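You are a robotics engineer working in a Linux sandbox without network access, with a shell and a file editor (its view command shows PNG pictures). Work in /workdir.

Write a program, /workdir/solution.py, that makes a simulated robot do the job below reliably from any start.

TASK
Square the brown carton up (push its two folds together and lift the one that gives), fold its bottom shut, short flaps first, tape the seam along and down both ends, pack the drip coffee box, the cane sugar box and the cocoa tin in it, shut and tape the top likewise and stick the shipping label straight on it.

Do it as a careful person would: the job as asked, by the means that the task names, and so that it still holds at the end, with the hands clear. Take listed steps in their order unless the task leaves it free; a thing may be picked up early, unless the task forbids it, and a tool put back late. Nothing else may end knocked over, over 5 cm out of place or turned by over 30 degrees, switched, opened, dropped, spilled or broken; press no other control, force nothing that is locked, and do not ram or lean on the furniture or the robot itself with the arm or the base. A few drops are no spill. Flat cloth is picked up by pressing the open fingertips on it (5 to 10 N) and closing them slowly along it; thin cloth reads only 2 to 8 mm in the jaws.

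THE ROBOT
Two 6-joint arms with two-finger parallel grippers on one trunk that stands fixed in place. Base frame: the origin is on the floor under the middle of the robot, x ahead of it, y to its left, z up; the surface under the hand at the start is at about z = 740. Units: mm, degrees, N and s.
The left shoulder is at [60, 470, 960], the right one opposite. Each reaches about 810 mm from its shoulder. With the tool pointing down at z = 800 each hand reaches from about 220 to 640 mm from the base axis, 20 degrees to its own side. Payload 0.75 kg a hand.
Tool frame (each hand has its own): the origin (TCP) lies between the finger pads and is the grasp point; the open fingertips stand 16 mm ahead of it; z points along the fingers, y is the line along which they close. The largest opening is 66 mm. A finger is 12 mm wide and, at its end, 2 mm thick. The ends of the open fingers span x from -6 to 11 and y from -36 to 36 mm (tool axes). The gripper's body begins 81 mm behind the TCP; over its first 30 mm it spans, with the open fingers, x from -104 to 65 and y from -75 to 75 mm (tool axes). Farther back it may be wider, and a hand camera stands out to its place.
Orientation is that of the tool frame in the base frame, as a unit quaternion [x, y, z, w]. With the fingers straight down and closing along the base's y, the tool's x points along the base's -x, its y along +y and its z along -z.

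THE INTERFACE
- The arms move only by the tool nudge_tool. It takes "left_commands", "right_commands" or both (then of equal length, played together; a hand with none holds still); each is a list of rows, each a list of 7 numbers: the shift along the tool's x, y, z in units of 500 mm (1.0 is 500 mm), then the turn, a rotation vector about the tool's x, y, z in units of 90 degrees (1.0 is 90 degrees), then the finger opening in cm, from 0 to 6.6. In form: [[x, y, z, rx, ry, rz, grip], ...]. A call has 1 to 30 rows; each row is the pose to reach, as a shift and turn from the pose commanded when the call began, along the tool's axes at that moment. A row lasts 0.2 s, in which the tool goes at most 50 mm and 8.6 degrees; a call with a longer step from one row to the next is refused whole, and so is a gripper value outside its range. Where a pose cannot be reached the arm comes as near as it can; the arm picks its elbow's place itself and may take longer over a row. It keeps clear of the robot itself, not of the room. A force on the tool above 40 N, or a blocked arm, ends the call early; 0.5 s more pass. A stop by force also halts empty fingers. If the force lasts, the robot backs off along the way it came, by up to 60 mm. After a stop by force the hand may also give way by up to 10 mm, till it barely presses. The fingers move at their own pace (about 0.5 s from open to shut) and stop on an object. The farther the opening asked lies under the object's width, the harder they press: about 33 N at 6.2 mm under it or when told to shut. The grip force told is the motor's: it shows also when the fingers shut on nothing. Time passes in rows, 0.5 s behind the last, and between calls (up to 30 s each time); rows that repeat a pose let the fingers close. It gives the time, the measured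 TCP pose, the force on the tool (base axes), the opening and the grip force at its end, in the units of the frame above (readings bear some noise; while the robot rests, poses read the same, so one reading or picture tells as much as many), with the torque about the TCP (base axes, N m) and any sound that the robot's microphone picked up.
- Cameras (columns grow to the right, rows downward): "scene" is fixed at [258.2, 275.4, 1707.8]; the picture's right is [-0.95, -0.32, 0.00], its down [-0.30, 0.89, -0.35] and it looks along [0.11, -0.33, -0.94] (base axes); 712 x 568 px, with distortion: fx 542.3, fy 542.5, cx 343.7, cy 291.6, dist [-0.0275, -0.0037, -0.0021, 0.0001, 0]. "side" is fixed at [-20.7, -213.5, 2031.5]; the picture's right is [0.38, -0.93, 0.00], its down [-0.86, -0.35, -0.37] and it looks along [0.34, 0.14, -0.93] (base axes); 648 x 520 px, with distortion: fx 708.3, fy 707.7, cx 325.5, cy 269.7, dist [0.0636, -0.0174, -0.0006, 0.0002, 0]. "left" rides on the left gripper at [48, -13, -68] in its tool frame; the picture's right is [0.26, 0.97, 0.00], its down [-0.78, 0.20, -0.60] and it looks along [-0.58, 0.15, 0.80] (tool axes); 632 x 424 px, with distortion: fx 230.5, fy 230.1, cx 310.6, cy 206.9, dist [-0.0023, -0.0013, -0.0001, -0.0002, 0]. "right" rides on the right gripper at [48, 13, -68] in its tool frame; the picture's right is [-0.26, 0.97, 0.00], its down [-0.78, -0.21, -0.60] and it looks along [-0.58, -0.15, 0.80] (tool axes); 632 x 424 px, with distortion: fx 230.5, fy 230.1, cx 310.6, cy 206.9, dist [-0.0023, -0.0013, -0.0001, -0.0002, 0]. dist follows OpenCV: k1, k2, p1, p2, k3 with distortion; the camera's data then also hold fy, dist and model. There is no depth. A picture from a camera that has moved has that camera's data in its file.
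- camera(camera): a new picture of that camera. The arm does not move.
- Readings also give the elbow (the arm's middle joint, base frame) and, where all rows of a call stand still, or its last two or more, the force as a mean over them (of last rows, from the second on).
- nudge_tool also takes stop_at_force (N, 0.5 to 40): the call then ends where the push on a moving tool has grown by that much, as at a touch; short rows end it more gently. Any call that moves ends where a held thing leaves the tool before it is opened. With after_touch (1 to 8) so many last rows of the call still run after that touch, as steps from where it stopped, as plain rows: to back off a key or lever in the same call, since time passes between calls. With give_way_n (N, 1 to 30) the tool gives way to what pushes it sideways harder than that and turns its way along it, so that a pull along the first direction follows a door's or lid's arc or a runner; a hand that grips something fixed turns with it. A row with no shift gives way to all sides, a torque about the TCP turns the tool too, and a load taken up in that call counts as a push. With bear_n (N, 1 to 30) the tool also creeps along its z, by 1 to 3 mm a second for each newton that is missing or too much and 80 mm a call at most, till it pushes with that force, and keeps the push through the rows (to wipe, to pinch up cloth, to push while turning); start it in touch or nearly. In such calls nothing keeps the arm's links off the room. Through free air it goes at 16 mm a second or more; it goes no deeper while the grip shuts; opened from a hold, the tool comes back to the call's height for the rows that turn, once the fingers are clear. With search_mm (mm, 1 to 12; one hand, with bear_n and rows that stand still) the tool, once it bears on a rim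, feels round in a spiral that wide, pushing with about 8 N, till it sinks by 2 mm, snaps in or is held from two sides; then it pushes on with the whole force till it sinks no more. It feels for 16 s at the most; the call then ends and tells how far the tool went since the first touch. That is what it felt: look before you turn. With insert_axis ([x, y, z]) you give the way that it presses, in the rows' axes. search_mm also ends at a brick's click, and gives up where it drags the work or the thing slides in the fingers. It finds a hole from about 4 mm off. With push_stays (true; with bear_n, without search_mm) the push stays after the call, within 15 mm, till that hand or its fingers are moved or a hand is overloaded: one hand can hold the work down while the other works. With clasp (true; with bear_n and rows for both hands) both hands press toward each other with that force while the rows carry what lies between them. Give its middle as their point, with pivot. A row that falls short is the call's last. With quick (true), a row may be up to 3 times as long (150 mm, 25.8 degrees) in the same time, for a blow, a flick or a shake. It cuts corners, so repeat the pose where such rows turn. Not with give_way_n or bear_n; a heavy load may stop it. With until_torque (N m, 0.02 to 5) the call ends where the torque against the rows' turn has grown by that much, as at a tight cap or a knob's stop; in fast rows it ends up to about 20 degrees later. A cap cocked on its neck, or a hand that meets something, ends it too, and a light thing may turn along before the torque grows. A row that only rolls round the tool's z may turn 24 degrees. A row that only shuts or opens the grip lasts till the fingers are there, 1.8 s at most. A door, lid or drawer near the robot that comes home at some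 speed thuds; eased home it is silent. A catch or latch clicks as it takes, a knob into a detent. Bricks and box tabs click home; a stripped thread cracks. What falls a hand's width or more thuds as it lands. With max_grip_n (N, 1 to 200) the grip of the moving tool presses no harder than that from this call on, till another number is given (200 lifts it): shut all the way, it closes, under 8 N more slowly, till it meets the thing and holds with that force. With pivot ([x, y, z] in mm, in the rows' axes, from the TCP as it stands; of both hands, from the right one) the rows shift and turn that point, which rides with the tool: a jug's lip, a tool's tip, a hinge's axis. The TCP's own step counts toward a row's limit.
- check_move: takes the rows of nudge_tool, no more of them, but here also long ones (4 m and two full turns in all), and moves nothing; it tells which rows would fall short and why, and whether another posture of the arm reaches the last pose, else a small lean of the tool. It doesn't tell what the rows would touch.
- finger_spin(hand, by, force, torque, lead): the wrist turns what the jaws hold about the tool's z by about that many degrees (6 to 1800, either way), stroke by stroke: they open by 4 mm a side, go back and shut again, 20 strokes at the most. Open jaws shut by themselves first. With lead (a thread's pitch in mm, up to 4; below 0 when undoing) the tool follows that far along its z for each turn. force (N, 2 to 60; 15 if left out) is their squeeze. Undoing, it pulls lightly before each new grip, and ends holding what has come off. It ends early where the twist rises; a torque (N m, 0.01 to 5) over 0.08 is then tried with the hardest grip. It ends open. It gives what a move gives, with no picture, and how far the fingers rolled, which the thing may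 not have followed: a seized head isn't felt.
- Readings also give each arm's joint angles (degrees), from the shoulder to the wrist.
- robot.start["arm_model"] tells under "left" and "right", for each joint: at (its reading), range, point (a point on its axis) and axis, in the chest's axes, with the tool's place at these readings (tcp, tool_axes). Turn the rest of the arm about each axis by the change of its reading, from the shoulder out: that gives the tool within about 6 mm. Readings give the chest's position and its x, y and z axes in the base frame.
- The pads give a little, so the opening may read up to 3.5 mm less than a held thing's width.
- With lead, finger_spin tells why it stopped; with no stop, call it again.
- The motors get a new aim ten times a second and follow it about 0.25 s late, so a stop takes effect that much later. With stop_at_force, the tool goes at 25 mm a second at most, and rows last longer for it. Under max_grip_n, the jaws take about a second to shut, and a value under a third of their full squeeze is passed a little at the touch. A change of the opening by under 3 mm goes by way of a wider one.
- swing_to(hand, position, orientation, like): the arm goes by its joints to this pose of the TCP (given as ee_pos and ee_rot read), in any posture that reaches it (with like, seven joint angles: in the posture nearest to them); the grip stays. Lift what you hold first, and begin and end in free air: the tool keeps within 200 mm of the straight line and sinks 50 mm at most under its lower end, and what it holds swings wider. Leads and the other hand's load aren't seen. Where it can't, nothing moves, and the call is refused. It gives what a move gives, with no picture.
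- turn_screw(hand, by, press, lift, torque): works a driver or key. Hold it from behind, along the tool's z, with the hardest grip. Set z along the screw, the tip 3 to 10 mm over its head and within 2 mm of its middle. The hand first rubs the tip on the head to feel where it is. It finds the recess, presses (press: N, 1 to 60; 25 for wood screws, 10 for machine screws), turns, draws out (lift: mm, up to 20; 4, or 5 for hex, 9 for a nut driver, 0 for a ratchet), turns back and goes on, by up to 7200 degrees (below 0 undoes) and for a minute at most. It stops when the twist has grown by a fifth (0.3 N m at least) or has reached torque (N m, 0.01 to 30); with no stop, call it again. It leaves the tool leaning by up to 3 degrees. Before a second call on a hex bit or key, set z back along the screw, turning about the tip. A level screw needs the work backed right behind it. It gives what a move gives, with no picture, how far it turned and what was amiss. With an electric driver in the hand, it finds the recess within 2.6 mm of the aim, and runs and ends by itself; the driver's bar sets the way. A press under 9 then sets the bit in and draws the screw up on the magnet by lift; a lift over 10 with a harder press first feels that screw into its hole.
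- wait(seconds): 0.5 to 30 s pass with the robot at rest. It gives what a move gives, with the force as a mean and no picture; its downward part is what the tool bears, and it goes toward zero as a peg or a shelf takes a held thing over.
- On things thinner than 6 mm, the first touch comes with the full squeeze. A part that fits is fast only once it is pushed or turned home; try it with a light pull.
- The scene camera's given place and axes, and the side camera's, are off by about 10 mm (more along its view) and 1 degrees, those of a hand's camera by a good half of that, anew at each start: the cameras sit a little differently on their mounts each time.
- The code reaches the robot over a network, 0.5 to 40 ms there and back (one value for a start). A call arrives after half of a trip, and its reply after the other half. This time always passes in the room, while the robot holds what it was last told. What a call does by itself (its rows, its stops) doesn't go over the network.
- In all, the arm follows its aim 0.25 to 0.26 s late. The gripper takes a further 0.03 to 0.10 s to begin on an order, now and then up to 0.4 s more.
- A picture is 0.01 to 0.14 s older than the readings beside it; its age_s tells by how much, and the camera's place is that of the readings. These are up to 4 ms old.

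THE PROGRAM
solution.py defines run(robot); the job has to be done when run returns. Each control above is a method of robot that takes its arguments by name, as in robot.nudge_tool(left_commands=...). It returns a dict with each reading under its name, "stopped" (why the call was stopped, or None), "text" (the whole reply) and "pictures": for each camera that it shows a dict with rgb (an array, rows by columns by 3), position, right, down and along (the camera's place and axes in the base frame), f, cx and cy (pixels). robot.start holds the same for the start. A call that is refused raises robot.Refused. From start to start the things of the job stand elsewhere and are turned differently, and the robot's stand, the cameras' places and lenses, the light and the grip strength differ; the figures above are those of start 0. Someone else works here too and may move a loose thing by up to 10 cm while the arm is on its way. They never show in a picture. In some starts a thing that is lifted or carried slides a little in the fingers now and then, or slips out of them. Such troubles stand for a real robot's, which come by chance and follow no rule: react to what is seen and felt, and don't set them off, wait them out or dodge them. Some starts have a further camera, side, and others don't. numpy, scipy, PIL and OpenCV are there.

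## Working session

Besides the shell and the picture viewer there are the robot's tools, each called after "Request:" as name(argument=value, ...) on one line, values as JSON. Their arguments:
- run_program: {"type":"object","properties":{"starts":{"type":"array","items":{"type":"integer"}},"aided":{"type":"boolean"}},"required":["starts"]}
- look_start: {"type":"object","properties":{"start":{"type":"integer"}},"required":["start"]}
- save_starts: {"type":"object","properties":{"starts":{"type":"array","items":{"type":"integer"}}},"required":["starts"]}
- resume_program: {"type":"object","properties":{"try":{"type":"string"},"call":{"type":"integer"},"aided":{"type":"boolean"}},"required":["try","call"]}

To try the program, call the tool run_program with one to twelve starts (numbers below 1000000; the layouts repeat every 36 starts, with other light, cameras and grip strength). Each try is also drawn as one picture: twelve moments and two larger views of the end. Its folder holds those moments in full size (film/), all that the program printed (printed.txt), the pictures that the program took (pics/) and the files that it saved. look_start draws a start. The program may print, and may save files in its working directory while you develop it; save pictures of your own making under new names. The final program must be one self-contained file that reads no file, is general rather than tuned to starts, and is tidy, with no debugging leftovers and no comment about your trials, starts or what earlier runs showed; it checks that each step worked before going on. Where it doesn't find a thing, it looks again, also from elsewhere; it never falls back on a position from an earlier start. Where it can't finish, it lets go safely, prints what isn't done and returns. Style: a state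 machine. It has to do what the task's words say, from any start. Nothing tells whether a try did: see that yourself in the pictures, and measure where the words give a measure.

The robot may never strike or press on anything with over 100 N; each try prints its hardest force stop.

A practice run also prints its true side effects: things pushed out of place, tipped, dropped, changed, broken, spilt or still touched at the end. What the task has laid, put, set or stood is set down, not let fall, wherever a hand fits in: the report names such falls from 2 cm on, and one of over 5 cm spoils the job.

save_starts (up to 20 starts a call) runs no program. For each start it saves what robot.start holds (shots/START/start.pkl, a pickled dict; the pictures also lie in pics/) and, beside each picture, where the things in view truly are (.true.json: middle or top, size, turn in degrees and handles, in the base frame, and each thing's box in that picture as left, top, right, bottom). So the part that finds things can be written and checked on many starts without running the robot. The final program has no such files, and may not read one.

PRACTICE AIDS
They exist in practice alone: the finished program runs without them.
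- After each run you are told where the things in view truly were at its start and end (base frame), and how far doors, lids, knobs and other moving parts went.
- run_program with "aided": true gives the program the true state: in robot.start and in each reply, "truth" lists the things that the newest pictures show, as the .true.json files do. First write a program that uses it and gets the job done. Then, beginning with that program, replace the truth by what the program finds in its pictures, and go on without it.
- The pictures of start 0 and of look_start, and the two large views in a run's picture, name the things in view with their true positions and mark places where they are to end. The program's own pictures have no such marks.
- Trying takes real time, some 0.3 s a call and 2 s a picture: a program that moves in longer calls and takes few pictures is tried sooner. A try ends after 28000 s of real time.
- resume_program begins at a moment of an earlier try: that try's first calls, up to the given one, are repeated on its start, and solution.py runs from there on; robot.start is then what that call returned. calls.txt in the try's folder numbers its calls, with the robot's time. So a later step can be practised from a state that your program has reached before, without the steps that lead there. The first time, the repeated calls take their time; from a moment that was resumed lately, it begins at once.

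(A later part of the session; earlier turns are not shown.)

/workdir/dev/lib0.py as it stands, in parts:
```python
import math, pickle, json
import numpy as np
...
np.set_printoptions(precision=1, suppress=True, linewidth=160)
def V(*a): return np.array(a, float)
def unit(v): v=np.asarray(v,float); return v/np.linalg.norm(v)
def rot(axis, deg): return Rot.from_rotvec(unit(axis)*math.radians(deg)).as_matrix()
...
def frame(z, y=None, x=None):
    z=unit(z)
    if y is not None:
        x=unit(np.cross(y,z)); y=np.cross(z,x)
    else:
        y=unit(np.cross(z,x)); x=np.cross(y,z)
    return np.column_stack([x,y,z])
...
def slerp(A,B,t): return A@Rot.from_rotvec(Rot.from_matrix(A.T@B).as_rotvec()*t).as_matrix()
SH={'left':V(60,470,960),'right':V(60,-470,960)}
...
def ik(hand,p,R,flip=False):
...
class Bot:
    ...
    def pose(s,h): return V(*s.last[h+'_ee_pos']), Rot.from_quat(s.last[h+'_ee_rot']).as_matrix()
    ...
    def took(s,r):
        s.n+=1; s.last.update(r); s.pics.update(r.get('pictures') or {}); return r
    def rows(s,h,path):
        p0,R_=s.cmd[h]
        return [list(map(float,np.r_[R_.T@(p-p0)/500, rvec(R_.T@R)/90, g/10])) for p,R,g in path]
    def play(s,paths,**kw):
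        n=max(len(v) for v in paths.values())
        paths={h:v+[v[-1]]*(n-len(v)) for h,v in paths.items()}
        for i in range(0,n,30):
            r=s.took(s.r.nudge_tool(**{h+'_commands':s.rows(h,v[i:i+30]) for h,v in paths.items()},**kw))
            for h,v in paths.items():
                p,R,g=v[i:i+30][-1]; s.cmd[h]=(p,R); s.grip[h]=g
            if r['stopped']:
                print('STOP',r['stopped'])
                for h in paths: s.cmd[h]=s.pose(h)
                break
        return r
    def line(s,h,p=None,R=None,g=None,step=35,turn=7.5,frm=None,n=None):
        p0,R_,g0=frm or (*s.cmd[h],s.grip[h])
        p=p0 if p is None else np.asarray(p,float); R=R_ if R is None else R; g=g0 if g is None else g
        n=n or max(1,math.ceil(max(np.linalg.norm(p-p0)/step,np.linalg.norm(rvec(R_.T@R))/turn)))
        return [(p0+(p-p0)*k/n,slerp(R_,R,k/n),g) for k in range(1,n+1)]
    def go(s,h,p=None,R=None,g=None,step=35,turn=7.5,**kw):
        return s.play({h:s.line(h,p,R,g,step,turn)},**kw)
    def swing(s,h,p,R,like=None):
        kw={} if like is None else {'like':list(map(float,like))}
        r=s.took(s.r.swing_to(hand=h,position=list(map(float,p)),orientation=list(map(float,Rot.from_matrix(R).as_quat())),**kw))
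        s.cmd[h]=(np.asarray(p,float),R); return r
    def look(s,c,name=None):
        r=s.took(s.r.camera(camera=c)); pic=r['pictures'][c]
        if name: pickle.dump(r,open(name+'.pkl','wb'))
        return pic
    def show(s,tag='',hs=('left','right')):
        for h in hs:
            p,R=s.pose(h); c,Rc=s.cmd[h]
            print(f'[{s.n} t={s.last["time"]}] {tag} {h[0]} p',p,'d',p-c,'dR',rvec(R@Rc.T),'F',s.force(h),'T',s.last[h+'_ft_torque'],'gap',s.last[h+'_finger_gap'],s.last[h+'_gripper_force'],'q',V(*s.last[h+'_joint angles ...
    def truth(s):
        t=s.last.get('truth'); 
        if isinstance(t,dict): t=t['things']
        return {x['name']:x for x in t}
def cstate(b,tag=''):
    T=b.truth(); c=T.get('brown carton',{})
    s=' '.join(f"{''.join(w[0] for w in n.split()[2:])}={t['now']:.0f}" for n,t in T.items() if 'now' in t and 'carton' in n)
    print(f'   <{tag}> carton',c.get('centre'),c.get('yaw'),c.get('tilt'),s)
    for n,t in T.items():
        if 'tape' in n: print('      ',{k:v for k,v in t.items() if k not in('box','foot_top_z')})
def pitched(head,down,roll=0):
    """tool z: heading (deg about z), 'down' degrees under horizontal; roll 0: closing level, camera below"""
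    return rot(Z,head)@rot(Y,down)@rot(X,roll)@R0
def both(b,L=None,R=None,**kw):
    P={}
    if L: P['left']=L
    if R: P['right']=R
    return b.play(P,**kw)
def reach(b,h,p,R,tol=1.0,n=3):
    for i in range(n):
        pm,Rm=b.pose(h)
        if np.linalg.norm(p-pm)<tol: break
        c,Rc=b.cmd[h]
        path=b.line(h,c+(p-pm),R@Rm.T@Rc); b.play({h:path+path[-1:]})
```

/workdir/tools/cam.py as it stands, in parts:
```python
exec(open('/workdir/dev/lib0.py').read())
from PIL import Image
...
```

View /workdir/view/a.png

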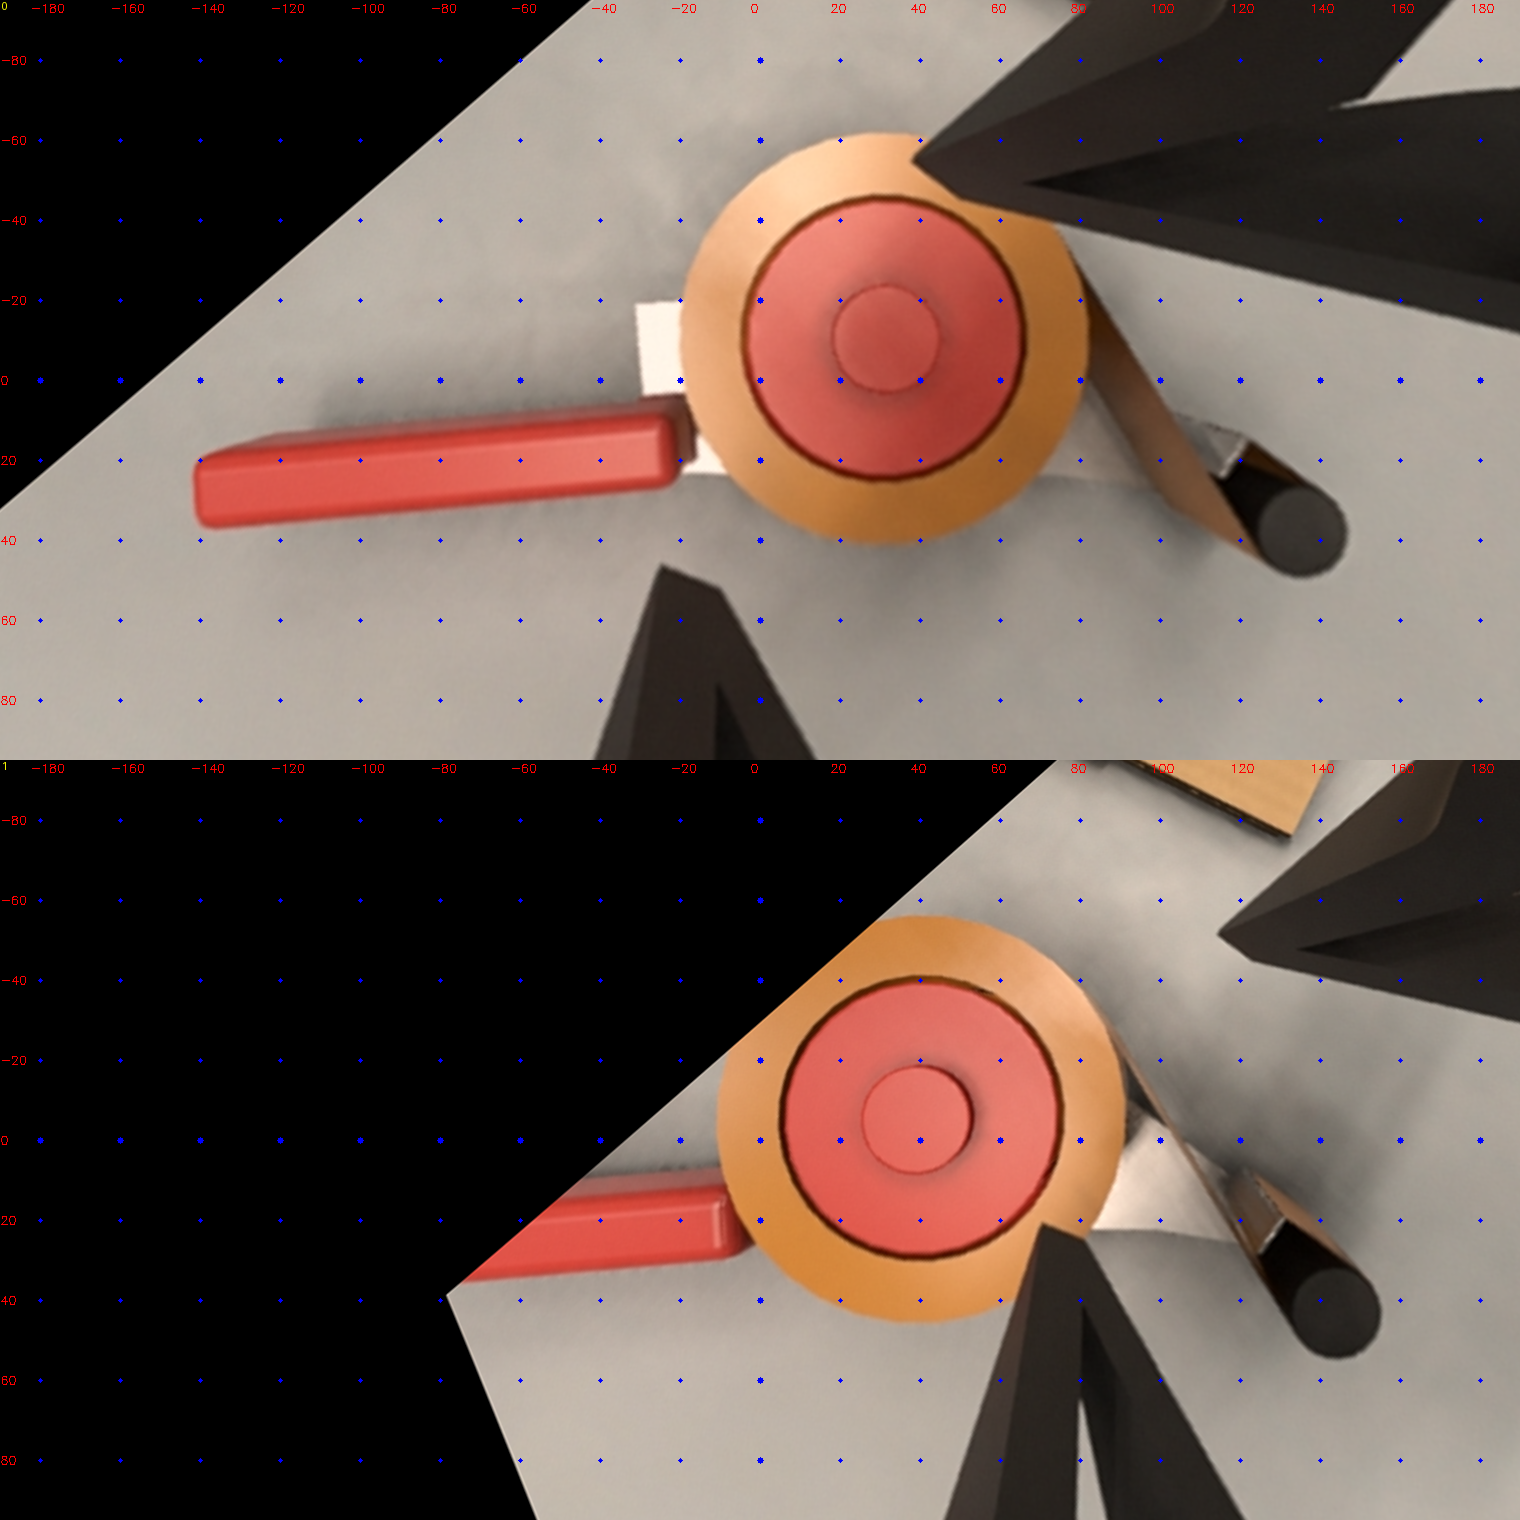

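```bash
cd /workdir; python3 - <<'E'
s=open('dev/lib0.py').read()
s=s.replace("""            r=s.took(s.r.nudge_tool(**{h+'_commands':s.rows(h,v[i:i+30]) for h,v in paths.items()},**kw))
            for h,v in paths.items():
                p,R,g=v[i:i+30][-1]; s.cmd[h]=(p,R); s.grip[h]=g
            if r['stopped']:
                print('STOP',r['stopped'])
                for h in paths: s.cmd[h]=s.pose(h)
                break
""","""            old=dict(s.cmd)
            r=s.took(s.r.nudge_tool(**{h+'_commands':s.rows(h,v[i:i+30]) for h,v in paths.items()},**kw))
            for h,v in paths.items():
                p,R,g=v[i:i+30][-1]; s.cmd[h]=(p,R); s.grip[h]=g
            if r['stopped']:
                print('STOP',r['stopped'])
                m=re.search(r'row (\\d+)',r['stopped']); k=int(m.group(1))-1 if m else 0
                for h,v in paths.items():
                    w=[(*old[h],0)]+v[i:i+30]; a,c=w[k],w[min(k+1,len(w)-1)]; d=c[0]-a[0]
                    t=(s.pose(h)[0]-a[0])@d/max(d@d,1e-6)
                    s.cmd[h]=(a[0]+t*d,slerp(a[1],c[1],np.clip(t,0,1))); s.grip[h]=c[2]
            s.log.append((dict(s.cmd),{k:v for k,v in r.items() if k not in('pictures','truth')},kw))
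            if r['stopped']: break
""").replace("import math,","import re, math,")
s+='''
def finish(b):
    pickle.dump(b.log,open('log.pkl','wb')); pickle.dump((b.cmd,b.grip),open('cmd.pkl','wb'))
    print('calls',b.n,'t',b.last['time'])
def touch(b,h,d,dist,f=5,step=4):
    return b.go(h,b.cmd[h][0]+unit(d)*dist,step=step,stop_at_force=f)
def rad(a): return math.radians(a)
def cs(a): return math.cos(rad(a)),math.sin(rad(a))
'''
open('dev/lib0.py','w').write(s)
E
cat > dev/e3.py <<'E'
def expA(b):
    c=V(*b.truth()['brown carton']['centre']); x=c[0]; yl=c[1]+105; yh=c[1]-105
    RL=pitched(-90,65,0); RR=pitched(90,62,0); tip=V(0,0,16)
    L=lambda y,z: V(x,y,z)-RL@tip
    Rr=lambda y,z: V(x,y,z)-RR@tip
    b.swing('left',L(yl+15,800),RL); b.swing('right',Rr(yh-170,800),RR)
    both(b,b.line('left',L(yl+15,765)),b.line('right',Rr(yh-170,765)))
    for h in SH: touch(b,h,-Z,40); b.show('touch',[h])
    both(b,b.line('left',b.cmd['left'][0]+V(0,-10,-3),n=2),b.line('right',b.cmd['right'][0]+V(0,10,-1),n=2)); b.show(); 
    b.look('left'); b.look('right'); cstate(b)
    z0=b.cmd['right'][0][2]-Rr(0,0)[2]
    for y in (-145,-137,-130):
        b.go('right',Rr(yh+y,z0),step=4); b.show(y); cstate(b)
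    for a in (8,16,30,45,60,75,90):
        co,si=cs(a); r=130-0.1*a
        b.go('right',Rr(yh-r*co,z0+(r+10)*si),step=8); b.show(a,['right']); cstate(b)
    b.look('right'); b.look('scene')
    b.go('right',b.cmd['right'][0]+V(0,-100,0),step=10); cstate(b,'released')
    b.took(b.r.wait(seconds=2)); cstate(b)
def expB(b):
    g=b.truth()['red tape gun']; G=rot(Z,g['yaw']); H=V(*g['handles'][0])+G@V(25,0,0)
    R=frame(-Z,x=G@X); print(ik('right',H,R))
    b.swing('right',H+V(0,0,100),R); b.show('',['right'])
    b.go('right',H+V(0,0,30),g=45); reach(b,'right',H+V(0,0,30),R); b.look('right')
    b.go('right',H+V(0,0,-8),step=15); reach(b,'right',H+V(0,0,-8),R,2,1)
    b.play({'right':b.line('right',g=0,n=5)}); b.show('shut',['right']); cstate(b)
    b.go('right',H+V(0,0,60),step=10); b.show('lift',['right']); cstate(b); b.look('right'); b.look('scene')
    b.go('right',H+V(0,0,250),step=30); b.show('lift',['right']); cstate(b)
    R2=rot(Y,-25)@pitched(90,0,0)
    print(ik('right',V(330,-280,1020),R2))
    b.swing('right',V(330,-280,1020),R2); b.show('swung',['right']); cstate(b); b.look('right'); b.look('scene');b.look('side')
    RL=pitched(-70,45,0); b.swing('left',V(400,-70,800),RL); b.look('left')
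    b.go('left',V(400,-70,745),step=10); b.show('',['left']); cstate(b); b.look('left')
    touch(b,'right',-Z,100,f=4); b.show('touch',['right']); cstate(b); b.look('left')
    for i in range(3):
        b.go('right',b.cmd['right'][0]+V(-30,0,-3),step=10); b.show('',['right']); cstate(b)
    b.look('left'); b.look('scene')
    b.go('right',b.cmd['right'][0]+V(0,0,50),step=10); b.show('',['right']); cstate(b); b.look('left'); print(b.last['text']); print(list(b.truth()))
def run(robot):
    b=Bot(robot); cstate(b,'start')
    try: (expB if b.truth()['brown carton']['centre'][0]==401 else expA)(b)
    finally: finish(b)
E
cat dev/lib0.py dev/e3.py > solution.py
```

```text
(no output)
```

Request:
run_program(starts=[12,0], aided=true)

```text
start 12: the program ran to its end; ended at 29 s after 22 calls; force stops 0; side effects: mo carton left is still touched; picture: runs/005_start12/film.png
truly, at the start (base frame, mm): brown carton middle [433.0, -47.0, 742.0], turned -90.0 degrees; drip coffee box middle [317.0, 152.0, 761.0], turned -160.0 degrees; brown carton inside top [388.0, -47.0, 818.0], turned -90.0 degrees; cane sugar box middle [403.0, 263.0, 755.0], turned -139.0 degrees; cocoa tin middle [599.0, 94.0, 760.0], turned 92.0 degrees; shipping label middle [531.0, 258.0, 815.0], turned -90.0 degrees; label feeder middle [564.0, 258.0, 777.0], turned -90.0 degrees; brown carton back bottom flap middle [344.0, -197.0, 751.0], turned to 0.0 degrees (shut 90.0, open 0.0); brown carton front bottom flap middle [344.0, -47.0, 742.0], turned to 0.0 degrees (shut 90.0, open 0.0); brown carton left bottom flap middle [348.0, -17.0, 748.0], turned to 0.0 degrees (shut 90.0, open 0.0); brown carton back wall middle [433.0, -197.0, 751.0], turned to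 178.0 degrees (shut 90.0, open 0.0); brown carton left wall middle [433.0, -17.0, 748.0], turned to 2.0 degrees (shut 90.0, open 0.0); brown carton left top flap middle [518.0, -17.0, 748.0], turned to 0.0 degrees (shut 90.0, open 0.0); brown carton back top flap middle [522.0, -197.0, 751.0], turned to 0.0 degrees (shut 90.0, open 0.0); brown carton front top flap middle [522.0, -47.0, 742.0], turned to 0.0 degrees (shut 90.0, open 0.0); scrap tray middle [423.0, 605.0, 754.0], turned -90.0 degrees
truly, at the end (base frame, mm): brown carton middle [436.0, -35.0, 742.0], turned -92.0 degrees; drip coffee box middle [317.0, 152.0, 761.0], turned -160.0 degrees; brown carton inside top [392.0, -34.0, 819.0], turned -92.0 degrees; cane sugar box middle [403.0, 263.0, 755.0], turned -139.0 degrees; cocoa tin middle [599.0, 94.0, 760.0], turned 92.0 degrees; shipping label middle [531.0, 258.0, 815.0], turned -90.0 degrees; brown carton left wall middle [437.0, -5.0, 748.0], turned to 2.0 degrees (shut 90.0, open 0.0); brown carton left bottom flap middle [352.0, -3.0, 748.0], turned to 0.0 degrees (shut 90.0, open 0.0); brown carton left top flap middle [522.0, -8.0, 748.0], turned to 0.0 degrees (shut 90.0, open 0.0); brown carton front bottom flap middle [348.0, -33.0, 742.0], turned to 0.0 degrees (shut 90.0, open 0.0); brown carton right wall middle [431.0, -216.0, 744.0], turned to 2.0 degrees (shut 90.0, open 0.0); brown carton front top flap middle [525.0, -38.0, 742.0], turned to 0.0 degrees (shut 90.0, open 0.0); brown carton back wall middle [432.0, -185.0, 751.0], turned to 178.0 degrees (shut 90.0, open 0.0); brown carton right top flap middle [516.0, -218.0, 744.0], turned to -0.0 degrees (shut 90.0, open 0.0); brown carton back top flap middle [521.0, -188.0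, 751.0], turned to 0.0 degrees (shut 90.0, open 0.0); brown carton back bottom flap middle [343.0, -183.0, 751.0], turned to 0.0 degrees (shut 90.0, open 0.0)
truly, parts that move: brown carton back bottom flap turns from 90 (shut) to 0 (open) degrees: 0 at the start, 0 to 0 on the way, 0 at the end; brown carton front bottom flap turns from 90 (shut) to 0 (open) degrees: 0 at the start, 0 to 0 on the way, 0 at the end; brown carton left bottom flap turns from 90 (shut) to 0 (open) degrees: 0 at the start, 0 to 0 on the way, 0 at the end; brown carton back wall turns from 90 (shut) to 0 (open) degrees: 178 at the start, 178 to 178 on the way, 178 at the end; brown carton left wall turns from 90 (shut) to 0 (open) degrees: 2 at the start, 2 to 2 on the way, 2 at the end; brown carton left top flap turns from 90 (shut) to 0 (open) degrees: 0 at the start, 0 to 0 on the way, 0 at the end; brown carton back top flap turns from 90 (shut) to 0 (open) degrees: 0 at the start, 0 to 0 on the way, 0 at the end; brown carton front top flap turns from 90 (shut) to 0 (open) degrees: 0 at the start, 0 to 0 on the way, 0 at the end
0, 769.0]]}
[12 t=14.9] 8 r p [ 428.3 -291.1  767.8] d [-4.7 -3.6 -8.2] dR [-0.6  1.1 -0.2] F [ 0.6 -0.3 -3.5] T [-0.03, -0.09, 0.0] gap 66.0 0.0 q [  13.1   30.7  113.1   45.    39.7 -112.6]
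   <> carton [436.0, -34.0, 742.0] -92.0 0 rw=2 lw=2 bw=178 lbf=0 rbf=-0 ltf=0 btf=0 fbf=0 bbf=0 ftf=0
[13 t=16.0] 16 r p [ 427.  -287.4  786.7] d [-6.  -4.5 -8. ] dR [-0.7  1.6 -0.2] F [-0.5 -0.9 -3.3] T [0.03, -0.09, 0.0] gap 66.0 0.2 q [  13.7   28.   113.    42.6   41.8 -108.7]
   <> carton [436.0, -34.0, 742.0] -92.0 0 lw=2 rw=2 bw=178 lbf=0 rbf=-0 ltf=0 btf=0 fbf=0 bbf=0 ftf=0
[14 t=17.5] 30 r p [ 427.3 -273.9  816.4] d [-5.7 -4.4 -8.7] dR [-0.8  1.5 -0.3] F [-0.1 -0.7 -3.3] T [0.01, -0.04, 0.01] gap 66.0 0.1 q [  15.7   24.2  111.7   39.3   44.7 -102.3]
   <> carton [436.0, -34.0, 742.0] -92.0 0 lw=2 rw=2 bw=178 lbf=0 ltf=0 rbf=-0 fbf=0 btf=0 bbf=0 ftf=0
[15 t=19.1] 45 r p [ 428.6 -252.7  841.9] d [ -4.4  -4.4 -10.5] dR [-0.9  1.6 -0.2] F [-0.4 -0.4 -3.4] T [-0.01, -0.06, 0.0] gap 66.0 0.1 q [ 18.7  21.9 109.1  36.6  47.3 -95.6]
   <> carton [436.0, -35.0, 742.0] -92.0 0 lw=2 rw=2 lbf=0 bw=178 ltf=0 rbf=-0 fbf=0 btf=0 bbf=0 ftf=0
[16 t=20.6] 60 r p [ 427.1 -226.2  861.4] d [ -5.9  -4.7 -11.2] dR [-1.1  1.6 -0.2] F [-0.2 -0.9 -3.8] T [0.05, -0.05, 0.01] gap 66.0 0.0 q [ 22.5  20.8 106.   34.4  49.  -89.1]
   <> carton [436.0, -35.0, 742.0] -92.0 0 lw=2 lbf=0 rw=2 bw=178 ltf=0 fbf=0 rbf=-0 ftf=0 bbf=0 btf=0
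[17 t=22.2] 75 r p [ 430.3 -195.1  880.3] d [-2.7 -3.9 -4.3] dR [-0.8  0.6 -0.2] F [-3.7 -1.4 -0.5] T [0.05, -0.09, 0.05] gap 66.0 0.0 q [ 26.3  20.8 101.8  32.6  50.  -83.1]
   <> carton [436.0, -35.0, 742.0] -92.0 0 lw=2 lbf=0 ltf=0 bw=178 rw=2 fbf=0 ftf=0 btf=0 bbf=0 rbf=-0
[18 t=23.5] 90 r p [ 430.7 -163.1  884.6] d [-2.3 -3.6 -3. ] dR [-0.8  0.5 -0.1] F [-4.6 -2.5  0.9] T [0.06, -0.04, 0.03] gap 66.0 0.0 q [ 30.1  22.7  97.6  31.3  50.  -78.1]
   <> carton [436.0, -35.0, 742.0] -92.0 0 lw=2 lbf=0 ltf=0 bw=178 fbf=0 ftf=0 rw=2 btf=0 bbf=0 rbf=-0
   <released> carton [436.0, -35.0, 742.0] -92.0 0 lw=2 lbf=0 ltf=0 fbf=0 ftf=0 bw=178 btf=0 bbf=0
       {'name': 'red tape gun', 'centre': [457.0, -458.0, 769.0], 'size': [307.0, 125.0, 58.0], 'yaw': 10.0, 'tilt': 0, 'handles': [[368.0, -491.0, 769.0]]}
   <> carton [436.0, -35.0, 742.0] -92.0 0 lw=2 lbf=0 ltf=0 fbf=0 ftf=0 bw=178 btf=0 bbf=0
       {'name': 'red tape gun', 'centre': [457.0, -458.0, 769.0], 'size': [307.0, 125.0, 58.0], 'yaw': 10.0, 'tilt': 0, 'handles': [[368.0, -491.0, 769.0]]}
calls 22 t 28.6

start 0: the program crashed; ended at 13 s after 13 calls; force stops 0; side effects: mo gun is still touched; picture: runs/005_start0/film.png
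truly, at the start (base frame, mm): brown carton middle [401.0, -126.0, 742.0], turned -89.0 degrees; drip coffee box middle [382.0, 290.0, 761.0], turned -33.0 degrees; brown carton inside top [357.0, -127.0, 818.0], turned -89.0 degrees; cane sugar box middle [322.0, 65.0, 755.0], turned 114.0 degrees; cocoa tin middle [432.0, 86.0, 760.0], turned 63.0 degrees; shipping label middle [509.0, 271.0, 815.0], turned -101.0 degrees; label feeder middle [541.0, 265.0, 777.0], turned -101.0 degrees; brown carton back wall middle [404.0, -276.0, 751.0], turned to 178.0 degrees (shut 90.0, open 0.0); brown carton left wall middle [401.0, -96.0, 748.0], turned to 2.0 degrees (shut 90.0, open 0.0); brown carton front bottom flap middle [313.0, -127.0, 742.0], turned to 0.0 degrees (shut 90.0, open 0.0); brown carton back bottom flap middle [316.0, -277.0, 751.0], turned to 0.0 degrees (shut 90.0, open 0.0); brown carton left bottom flap middle [316.0, -97.0, 748.0], turned to 0.0 degrees (shut 90.0, open 0.0); brown carton front top flap middle [490.0, -124.0, 742.0], turned to 0.0 degrees (shut 90.0, open 0.0); brown carton left top flap middle [486.0, -94.0, 748.0], turned to 0.0 degrees (shut 90.0, open 0.0); brown carton back top flap middle [493.0, -274.0, 751.0], turned to 0.0 degrees (shut 90.0, open 0.0); red tape gun middle [450.0, -536.0, 769.0], turned 32.0 degrees
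truly, at the end (base frame, mm): brown carton middle [401.0, -126.0, 742.0], turned -89.0 degrees; drip coffee box middle [382.0, 290.0, 761.0], turned -33.0 degrees; brown carton inside top [357.0, -127.0, 818.0], turned -89.0 degrees; cane sugar box middle [322.0, 65.0, 755.0], turned 114.0 degrees; cocoa tin middle [432.0, 86.0, 760.0], turned 63.0 degrees; shipping label middle [509.0, 271.0, 815.0], turned -101.0 degrees; red tape gun middle [444.0, -537.0, 965.0], turned 30.0 degrees; label feeder middle [541.0, 265.0, 777.0], turned -101.0 degrees; brown carton left wall middle [401.0, -96.0, 748.0], turned to 2.0 degrees (shut 90.0, open 0.0); brown carton left bottom flap middle [316.0, -97.0, 748.0], turned to 0.0 degrees (shut 90.0, open 0.0); brown carton right bottom flap middle [320.0, -307.0, 744.0], turned to -0.0 degrees (shut 90.0, open 0.0); brown carton left top flap middle [486.0, -94.0, 748.0], turned to 0.0 degrees (shut 90.0, open 0.0); brown carton back wall middle [404.0, -276.0, 751.0], turned to 178.0 degrees (shut 90.0, open 0.0); brown carton back bottom flap middle [316.0, -277.0, 751.0], turned to 0.0 degrees (shut 90.0, open 0.0); brown carton front bottom flap middle [313.0, -127.0, 742.0], turned to 0.0 degrees (shut 90.0, open 0.0); brown carton back top flap middle [493.0, -274.0, 751.0], turned to 0.0 degrees (shut 90.0, open 0.0)
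truly, parts that move: brown carton back wall turns from 90 (shut) to 0 (open) degrees: 178 at the start, 178 to 178 on the way, 178 at the end; brown carton left wall turns from 90 (shut) to 0 (open) degrees: 2 at the start, 2 to 2 on the way, 2 at the end; brown carton front bottom flap turns from 90 (shut) to 0 (open) degrees: 0 at the start, 0 to 0 on the way, 0 at the end; brown carton back bottom flap turns from 90 (shut) to 0 (open) degrees: 0 at the start, 0 to 0 on the way, 0 at the end; brown carton left bottom flap turns from 90 (shut) to 0 (open) degrees: 0 at the start, 0 to 0 on the way, 0 at the end; brown carton front top flap turns from 90 (shut) to 0 (open) degrees: 0 at the start, 0 to 0 on the way, 0 at the end; brown carton left top flap turns from 90 (shut) to 0 (open) degrees: 0 at the start, 0 to 0 on the way, 0 at the end; brown carton back top flap turns from 90 (shut) to 0 (open) degrees: 0 at the start, 0 to 0 on the way, 0 at the end
586.1  758. ] d [-1.8  0.7 -3. ] dR [0.1 0.4 0.3] F [ 1.6 -1.9  4.9] T [0.43, -0.02, 0.15] gap 20.5 33.1 q [-18.9  26.1 118.7   0.1  35.  129. ]
   <> carton [401.0, -126.0, 742.0] -89.0 0 rbf=-0 bw=178 bbf=0 btf=0 lw=2 lbf=0 ltf=0 fbf=0
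       {'name': 'red tape gun', 'centre': [452.0, -539.0, 769.0], 'size': [307.0, 125.0, 58.0], 'yaw': 29.0, 'tilt': 0, 'handles': [[379.0, -599.0, 769.0]]}
[9 t=10.8] lift r p [ 390.5 -583.2  813.5] d [-10.7   3.6 -15.5] dR [0.8 2.4 0.1] F [-0.1  0.7 -5.8] T [-0.19, 0.06, 0.02] gap 19.8 32.9 q [-18.9  17.5 118.3  -0.1  46.2 129.4]
   <> carton [401.0, -126.0, 742.0] -89.0 0 rbf=-0 bw=178 bbf=0 btf=0 lw=2 lbf=0 ltf=0 fbf=0
       {'name': 'red tape gun', 'centre': [447.0, -535.0, 807.0], 'size': [307.0, 125.0, 58.0], 'yaw': 27.0, 'tilt': 16, 'handles': [[375.0, -591.0, 833.0]]}
[12 t=12.8] lift r p [ 396.4 -585.3  999.8] d [ -4.8   1.5 -19.2] dR [0.7 2.9 0.3] F [-0.3  0.1 -7. ] T [-0.2, 0.21, 0.05] gap 19.5 32.8 q [-18.8   2.   99.3  -0.2  81.2 129.4]
   <> carton [401.0, -126.0, 742.0] -89.0 0 lw=2 lbf=0 rw=2 rbf=-0 ltf=0 bw=178 bbf=0 fbf=0
       {'name': 'red tape gun', 'centre': [444.0, -537.0, 964.0], 'size': [307.0, 125.0, 58.0], 'yaw': 30.0, 'tilt': 44, 'handles': [[395.0, -585.0, 1030.0]]}
[  -2.1    4.4    0.   137.    88.4   91.3 -166.4]
calls 12 t 12.8
Traceback (most recent call last):
  File "solution.py", line 163, in run
    try: (expB if b.truth()['brown carton']['centre'][0]==401 else expA)(b)
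         ~~~~~~~~~~~~~~~~~~~~~~~~~~~~~~~~~~~~~~~~~~~~~~~~~~~~~~~~~~~~~~~^^^
  File "solution.py", line 153, in expB
    b.swing('right',V(330,-280,1020),R2); b.show('swung',['right']); cstate(b); b.look('right'); b.look('scene');b.look('side')
    ~~~~~~~^^^^^^^^^^^^^^^^^^^^^^^^^^^^^
  File "solution.py", line 81, in swing
    r=s.took(s.r.swing_to(hand=h,position=list(map(float,p)),orientation=list(map(float,Rot.from_matrix(R).as_quat())),**kw))
             ~~~~~~~~~~~~^^^^^^^^^^^^^^^^^^^^^^^^^^^^^^^^^^^^^^^^^^^^^^^^^^^^^^^^^^^^^^^^^^^^^^^^^^^^^^^^^^^^^^^^^^^^^^^^^^^
Refused: it found no way there; nothing moved
```

```bash
cd /workdir; for R in $(ls -d runs/* | tail -2); do ls -l --time-style=full-iso $R/log.pkl $R/solution.py| awk '{print $7,$9}'; cut -c1-190 $R/printed.txt | grep -v "^left_\|^right_\|^chest"; done
```

```text
16:17:28.995480196 runs/005_start0/log.pkl
16:17:08.331037530 runs/005_start0/solution.py
   <start> carton [401.0, -126.0, 742.0] -89.0 0 bw=178 lw=2 fbf=0 bbf=0 lbf=0 ftf=0 ltf=0 btf=0
       {'name': 'red tape gun', 'centre': [450.0, -536.0, 769.0], 'size': [307.0, 125.0, 58.0], 'yaw': 32.0, 'tilt': 0, 'handles': [[380.0, -600.0, 769.0]]}
[-18.9  24.6   0.  118.2   0.   37.2 129.1]
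[1 t=2.0]  r p [ 398.9 -585.2  860.2] d [-2.3  1.6 -8.8] dR [0.3 1.3 0.9] F [ 4.4 -1.5 -0.8] T [0.0, 0.02, 0.07] gap 66.1 0.1 q [-18.7  12.4 114.5  -0.1  54.4 128.5]
[8 t=8.8] shut r p [ 399.4 -586.1  758. ] d [-1.8  0.7 -3. ] dR [0.1 0.4 0.3] F [ 1.6 -1.9  4.9] T [0.43, -0.02, 0.15] gap 20.5 33.1 q [-18.9  26.1 118.7   0.1  35.  129. ]
   <> carton [401.0, -126.0, 742.0] -89.0 0 rbf=-0 bw=178 bbf=0 btf=0 lw=2 lbf=0 ltf=0 fbf=0
       {'name': 'red tape gun', 'centre': [452.0, -539.0, 769.0], 'size': [307.0, 125.0, 58.0], 'yaw': 29.0, 'tilt': 0, 'handles': [[379.0, -599.0, 769.0]]}
[9 t=10.8] lift r p [ 390.5 -583.2  813.5] d [-10.7   3.6 -15.5] dR [0.8 2.4 0.1] F [-0.1  0.7 -5.8] T [-0.19, 0.06, 0.02] gap 19.8 32.9 q [-18.9  17.5 118.3  -0.1  46.2 129.4]
   <> carton [401.0, -126.0, 742.0] -89.0 0 rbf=-0 bw=178 bbf=0 btf=0 lw=2 lbf=0 ltf=0 fbf=0
       {'name': 'red tape gun', 'centre': [447.0, -535.0, 807.0], 'size': [307.0, 125.0, 58.0], 'yaw': 27.0, 'tilt': 16, 'handles': [[375.0, -591.0, 833.0]]}
[12 t=12.8] lift r p [ 396.4 -585.3  999.8] d [ -4.8   1.5 -19.2] dR [0.7 2.9 0.3] F [-0.3  0.1 -7. ] T [-0.2, 0.21, 0.05] gap 19.5 32.8 q [-18.8   2.   99.3  -0.2  81.2 129.4]
   <> carton [401.0, -126.0, 742.0] -89.0 0 lw=2 lbf=0 rw=2 rbf=-0 ltf=0 bw=178 bbf=0 fbf=0
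       {'name': 'red tape gun', 'centre': [444.0, -537.0, 964.0], 'size': [307.0, 125.0, 58.0], 'yaw': 30.0, 'tilt': 44, 'handles': [[395.0, -585.0, 1030.0]]}
[  -2.1    4.4    0.   137.    88.4   91.3 -166.4]
calls 12 t 12.8
Traceback (most recent call last):
  File "solution.py", line 163, in run
    try: (expB if b.truth()['brown carton']['centre'][0]==401 else expA)(b)
         ~~~~~~~~~~~~~~~~~~~~~~~~~~~~~~~~~~~~~~~~~~~~~~~~~~~~~~~~~~~~~~~^^^
  File "solution.py", line 153, in expB
    b.swing('right',V(330,-280,1020),R2); b.show('swung',['right']); cstate(b); b.look('right'); b.look('scene');b.look('side')
    ~~~~~~~^^^^^^^^^^^^^^^^^^^^^^^^^^^^^
  File "solution.py", line 81, in swing
    r=s.took(s.r.swing_to(hand=h,position=list(map(float,p)),orientation=list(map(float,Rot.from_matrix(R).as_quat())),**kw))
             ~~~~~~~~~~~~^^^^^^^^^^^^^^^^^^^^^^^^^^^^^^^^^^^^^^^^^^^^^^^^^^^^^^^^^^^^^^^^^^^^^^^^^^^^^^^^^^^^^^^^^^^^^^^^^^^
Refused: it found no way there; nothing moved
16:17:50.641034784 runs/005_start12/log.pkl
16:17:07.944446752 runs/005_start12/solution.py
   <start> carton [433.0, -47.0, 742.0] -90.0 0 bbf=0 fbf=0 lbf=0 bw=178 lw=2 ltf=0 btf=0 ftf=0
STOP stopped in row 6 (left hand): the force on the tool changed by as much as was asked; the commanded pose now lies on the row's line, as far along as the tool got
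[4 t=7.4] touch l p [432.1  85.  761.1] d [-0.9  5.2  0. ] dR [0.7 0.9 0.5] F [0.3 0.5 2.2] T [0.0, -0.16, 0.03] gap 65.9 0.1 q [ 39.   43.9  85.8  31.1  39.2 -72.8]
STOP stopped in row 8 (right hand): the force on the tool changed by as much as was asked; the commanded pose now lies on the row's line, as far along as the tool got
[5 t=9.5] touch r p [ 429.8 -329.4  757.6] d [-3.2  0.1  0. ] dR [0.2 0.4 0. ] F [-1.6  0.2  1.8] T [0.01, -0.19, 0.05] gap 66.0 0.1 q [   7.1   31.8  114.7   46.5   40.3 -120.9]
[6 t=10.4]  l p [434.1  78.3 761.6] d [1.1 8.5 3.5] dR [0.7 0.8 0.6] F [-3.7  3.9  1.3] T [-0.05, -0.04, -0.05] gap 66.3 0.0 q [ 39.5  44.6  84.3  30.4  39.6 -71.7]
[6 t=10.4]  r p [ 430.7 -328.4  757.7] d [-2.3 -8.9  1.1] dR [ 0.2  0.9 -0.9] F [-6.6 -5.2  8.9] T [-0.08, -0.14, -0.13] gap 65.2 0.0 q [   7.3   31.8  114.6   46.4   40.1 -119.6]
   <> carton [433.0, -47.0, 742.0] -90.0 0 lw=2 rw=2 ltf=0 lbf=0 bw=178 rbf=-0 ftf=0 fbf=0 btf=0
       {'name': 'red tape gun', 'centre': [457.0, -458.0, 769.0], 'size': [307.0, 125.0, 58.0], 'yaw': 10.0, 'tilt': 0, 'handles': [[368.0, -491.0, 769.0]]}
[9 t=11.8] -145 l p [434.4  77.6 761.2] d [1.4 7.8 3.1] dR [0.7 0.8 0.6] F [-5.   3.5  2.1] T [-0.03, -0.06, -0.01] gap 66.3 0.0 q [ 39.5  44.8  84.   30.4  39.6 -71.5]
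[9 t=11.8] -145 r p [ 431.7 -312.2  757.6] d [-1.3 -7.7  1. ] dR [-0.5  0.3 -0.6] F [-4.1 -3.2  4.7] T [-0.05, -0.07, 0.06] gap 66.0 0.1 q [  10.    31.9  114.    46.6   38.8 -117.7]
   <> carton [434.0, -44.0, 742.0] -91.0 0 rw=2 lw=2 bw=178 lbf=0 rbf=-0 ltf=0 btf=0 bbf=0 fbf=0
       {'name': 'red tape gun', 'centre': [457.0, -458.0, 769.0], 'size': [307.0, 125.0, 58.0], 'yaw': 10.0, 'tilt': 0, 'handles': [[368.0, -491.0, 769.0]]}
[10 t=12.8] -137 l p [434.4  77.4 761.2] d [1.4 7.6 3.1] dR [0.7 0.8 0.4] F [-3.3  3.6  1.4] T [-0.04, -0.01, -0.03] gap 66.3 0.1 q [ 39.5  44.8  84.   30.4  39.6 -71.5]
[10 t=12.8] -137 r p [ 433.5 -309.   757.4] d [  0.5 -12.5   0.8] dR [-0.5  0.3 -1.3] F [-3.6 -6.   5.9] T [-0.07, -0.11, -0.07] gap 66.0 0.0 q [  10.5   32.   113.7   46.8   38.4 -116.6]
   <> carton [435.0, -41.0, 742.0] -91.0 0 rw=2 lw=2 bw=178 lbf=0 ltf=0 rbf=-0 btf=0 fbf=0 bbf=0
       {'name': 'red tape gun', 'centre': [457.0, -458.0, 769.0], 'size': [307.0, 125.0, 58.0], 'yaw': 10.0, 'tilt': 0, 'handles': [[368.0, -491.0, 769.0]]}
[11 t=13.7] -130 l p [434.4  77.4 761.1] d [1.4 7.6 3. ] dR [0.7 0.8 0.4] F [-2.6  4.4  2.4] T [-0.05, -0.01, -0.03] gap 66.3 0.0 q [ 39.5  44.8  84.   30.3  39.6 -71.5]
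[11 t=13.7] -130 r p [ 434.3 -302.6  757.5] d [  1.3 -13.1   0.9] dR [-0.5  0.2 -1.4] F [-5.1 -8.2  5.3] T [-0.19, -0.13, -0.06] gap 66.0 0.0 q [  11.4   32.2  113.3   46.9   38.  -115.8]
   <> carton [437.0, -35.0, 742.0] -92.0 0 lw=2 rw=2 lbf=0 bw=178 ltf=0 rbf=-0 btf=0 fbf=0 ftf=0
       {'name': 'red tape gun', 'centre': [457.0, -458.0, 769.0], 'size': [307.0, 125.0, 58.0], 'yaw': 10.0, 'tilt': 0, 'handles': [[368.0, -491.0, 769.0]]}
[12 t=14.9] 8 r p [ 428.3 -291.1  767.8] d [-4.7 -3.6 -8.2] dR [-0.6  1.1 -0.2] F [ 0.6 -0.3 -3.5] T [-0.03, -0.09, 0.0] gap 66.0 0.0 q [  13.1   30.7  113.1   45.    39.7 -112.6]
   <> carton [436.0, -34.0, 742.0] -92.0 0 rw=2 lw=2 bw=178 lbf=0 rbf=-0 ltf=0 btf=0 fbf=0 bbf=0 ftf=0
[13 t=16.0] 16 r p [ 427.  -287.4  786.7] d [-6.  -4.5 -8. ] dR [-0.7  1.6 -0.2] F [-0.5 -0.9 -3.3] T [0.03, -0.09, 0.0] gap 66.0 0.2 q [  13.7   28.   113.    42.6   41.8 -108.7]
   <> carton [436.0, -34.0, 742.0] -92.0 0 lw=2 rw=2 bw=178 lbf=0 rbf=-0 ltf=0 btf=0 fbf=0 bbf=0 ftf=0
[14 t=17.5] 30 r p [ 427.3 -273.9  816.4] d [-5.7 -4.4 -8.7] dR [-0.8  1.5 -0.3] F [-0.1 -0.7 -3.3] T [0.01, -0.04, 0.01] gap 66.0 0.1 q [  15.7   24.2  111.7   39.3   44.7 -102.3]
   <> carton [436.0, -34.0, 742.0] -92.0 0 lw=2 rw=2 bw=178 lbf=0 ltf=0 rbf=-0 fbf=0 btf=0 bbf=0 ftf=0
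[15 t=19.1] 45 r p [ 428.6 -252.7  841.9] d [ -4.4  -4.4 -10.5] dR [-0.9  1.6 -0.2] F [-0.4 -0.4 -3.4] T [-0.01, -0.06, 0.0] gap 66.0 0.1 q [ 18.7  21.9 109.1  36.6  47.3 -95.6]
   <> carton [436.0, -35.0, 742.0] -92.0 0 lw=2 rw=2 lbf=0 bw=178 ltf=0 rbf=-0 fbf=0 btf=0 bbf=0 ftf=0
[16 t=20.6] 60 r p [ 427.1 -226.2  861.4] d [ -5.9  -4.7 -11.2] dR [-1.1  1.6 -0.2] F [-0.2 -0.9 -3.8] T [0.05, -0.05, 0.01] gap 66.0 0.0 q [ 22.5  20.8 106.   34.4  49.  -89.1]
   <> carton [436.0, -35.0, 742.0] -92.0 0 lw=2 lbf=0 rw=2 bw=178 ltf=0 fbf=0 rbf=-0 ftf=0 bbf=0 btf=0
[17 t=22.2] 75 r p [ 430.3 -195.1  880.3] d [-2.7 -3.9 -4.3] dR [-0.8  0.6 -0.2] F [-3.7 -1.4 -0.5] T [0.05, -0.09, 0.05] gap 66.0 0.0 q [ 26.3  20.8 101.8  32.6  50.  -83.1]
   <> carton [436.0, -35.0, 742.0] -92.0 0 lw=2 lbf=0 ltf=0 bw=178 rw=2 fbf=0 ftf=0 btf=0 bbf=0 rbf=-0
[18 t=23.5] 90 r p [ 430.7 -163.1  884.6] d [-2.3 -3.6 -3. ] dR [-0.8  0.5 -0.1] F [-4.6 -2.5  0.9] T [0.06, -0.04, 0.03] gap 66.0 0.0 q [ 30.1  22.7  97.6  31.3  50.  -78.1]
   <> carton [436.0, -35.0, 742.0] -92.0 0 lw=2 lbf=0 ltf=0 bw=178 fbf=0 ftf=0 rw=2 btf=0 bbf=0 rbf=-0
   <released> carton [436.0, -35.0, 742.0] -92.0 0 lw=2 lbf=0 ltf=0 fbf=0 ftf=0 bw=178 btf=0 bbf=0
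       {'name': 'red tape gun', 'centre': [457.0, -458.0, 769.0], 'size': [307.0, 125.0, 58.0], 'yaw': 10.0, 'tilt': 0, 'handles': [[368.0, -491.0, 769.0]]}
   <> carton [436.0, -35.0, 742.0] -92.0 0 lw=2 lbf=0 ltf=0 fbf=0 ftf=0 bw=178 btf=0 bbf=0
       {'name': 'red tape gun', 'centre': [457.0, -458.0, 769.0], 'size': [307.0, 125.0, 58.0], 'yaw': 10.0, 'tilt': 0, 'handles': [[368.0, -491.0, 769.0]]}
calls 22 t 28.6
```

```bash
cd /workdir; python3 - <<'E'
s=open('dev/lib0.py').read()
s=s.replace("def V(*a)","""import builtins
_out=open('out.txt','a',buffering=1) if __name__!='__main__' else None
def print(*a): builtins.print(*a,file=_out)
def V(*a)""",1)
s=s.replace("print('STOP',r['stopped'])","print('STOP',r['stopped'][:75])")
s=s.replace("print('      ',{k:v for k,v in t.items() if k not in('box','foot_top_z')})","""
            if str(t)!=getattr(b,'_g',{}).get(n): print('      ',*[v for k,v in t.items() if k not in('box','foot_top_z','size')])
            b._g={**getattr(b,'_g',{}),n:str(t)}""")
s=s.replace("""for n,t in T.items() if 'now' in t and 'carton' in n)""","""for n,t in sorted(T.items()) if 'now' in t and 'carton' in n and (abs(t['now'])>0.6))""")
s=s.replace("""'T',s.last[h+'_ft_torque'],'gap',s.last[h+'_finger_gap'],s.last[h+'_gripper_force'],'q',V(*s.last[h+'_joint angles'])[[0,1,3,4,5,6]])""","""'g',s.last[h+'_finger_gap'])""")
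open('dev/lib0.py','w').write(s)
E
cat > dev/e3.py <<'E'
def expA(b):
    c=V(*b.truth()['brown carton']['centre']); x=c[0]; yl=c[1]+105; yh=c[1]-105
    RL=pitched(-90,50,-90); RR=pitched(90,70,90)
    tr=RR@V(2.5,-33*np.sign(RR[2,1]),16)
    L=lambda y,z: V(x,y,z)-RL@V(2.5,0,16)
    Rr=lambda y,z: V(x,y,z)-tr
    b.swing('left',L(yl+12,800),RL); b.swing('right',Rr(yh-165,800),RR)
    both(b,b.line('left',L(yl+12,765),g=0),b.line('right',Rr(yh-165,765)))
    for h in SH: touch(b,h,-Z,40); b.show('touch',[h])
    both(b,b.line('left',b.cmd['left'][0]+V(0,-15,-2),n=3),b.line('right',b.cmd['right'][0]+V(0,15,0),n=3)); b.show(); 
    b.look('left'); b.look('right'); cstate(b)
    z0=b.cmd['right'][0][2]-Rr(0,0)[2]
    for y in (-138,-126):
        b.go('right',Rr(yh+y,z0),step=4); b.show(y); cstate(b)
    for a in (8,16,30,45,60,75,90):
        co,si=cs(a); r=126
        b.go('right',Rr(yh+18*si-(r+18*si)*co,z0+(150-a*.15)*si),step=8); b.show(a,['right']); cstate(b)
    b.look('right'); b.look('scene')
    b.go('right',b.cmd['right'][0]+V(0,-100,0),step=10); cstate(b,'released')
    b.took(b.r.wait(seconds=2)); cstate(b)
def expB(b):
    g=b.truth()['red tape gun']; G=rot(Z,g['yaw']); H=V(*g['handles'][0])+G@V(15,0,0)
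    R=pitched(g['yaw'],45); print(ik('right',H,R))
    b.swing('right',H+V(0,0,80),R); b.show('',['right'])
    b.go('right',H+V(0,0,35),g=45); reach(b,'right',H+V(0,0,35),R,n=1); b.look('right')
    b.go('right',H+V(0,0,0),step=15); reach(b,'right',H,R,2,1)
    b.play({'right':b.line('right',g=0,n=5)}); b.show('shut',['right']); cstate(b); b.look('right')
    tipp=H+G@V(230,0,-25); path=[]; p0=b.cmd['right'][0]
    for a in range(5,91,5):
        A=rot(G@Y,a); path.append((tipp+A@(p0-tipp)+V(0,0,a*.3),pitched(g['yaw'],45+a/2),0))
    b.play({'right':path[:9]}); b.show('',['right']); cstate(b)
    b.play({'right':path[9:]}); b.show('',['right']); cstate(b); b.look('right'); b.look('scene')
    b.go('right',V(420,-330,1060),pitched(0,90)); b.show('',['right']); cstate(b); b.look('right')
    R2=rot(X,25)@pitched(0,90); off=R2@V(0,33,220)*V(1,1,1); print(R2,off)
    b.go('right',V(400,-260,1010),R2); b.show('',['right']); cstate(b)
    RL=pitched(-70,45,0); b.swing('left',V(340,-70,800),RL)
    b.go('left',V(340,-70,750),step=10); b.show('',['left']); cstate(b); b.look('left')
    touch(b,'right',-Z,100,f=4); b.show('touch',['right']); cstate(b); b.look('left')
    for i in range(3):
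        b.go('right',b.cmd['right'][0]+V(0,-30,-3),step=10); b.show('',['right']); cstate(b)
    b.look('left'); b.look('scene')
    b.go('right',b.cmd['right'][0]+V(0,0,50),step=10); b.show('',['right']); cstate(b); b.look('left');b.look('right'); print(list(b.truth()))
def run(robot):
    b=Bot(robot); cstate(b,'start')
    try: (expB if b.truth()['brown carton']['centre'][0]==401 else expA)(b)
    finally: finish(b)
E
cat dev/lib0.py dev/e3.py > solution.py
cat > tools/last.sh <<'E'
#!/bin/bash
# prints out.txt of the newest call's runs
cd /workdir; N=$(ls runs | sed 's/_.*//' | sort -n | tail -1); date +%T
for R in runs/${N}_*; do echo "== $R"; cut -c1-${1:-170} $R/out.txt; done
E
chmod +x tools/last.sh
```

```text
(no output)
```

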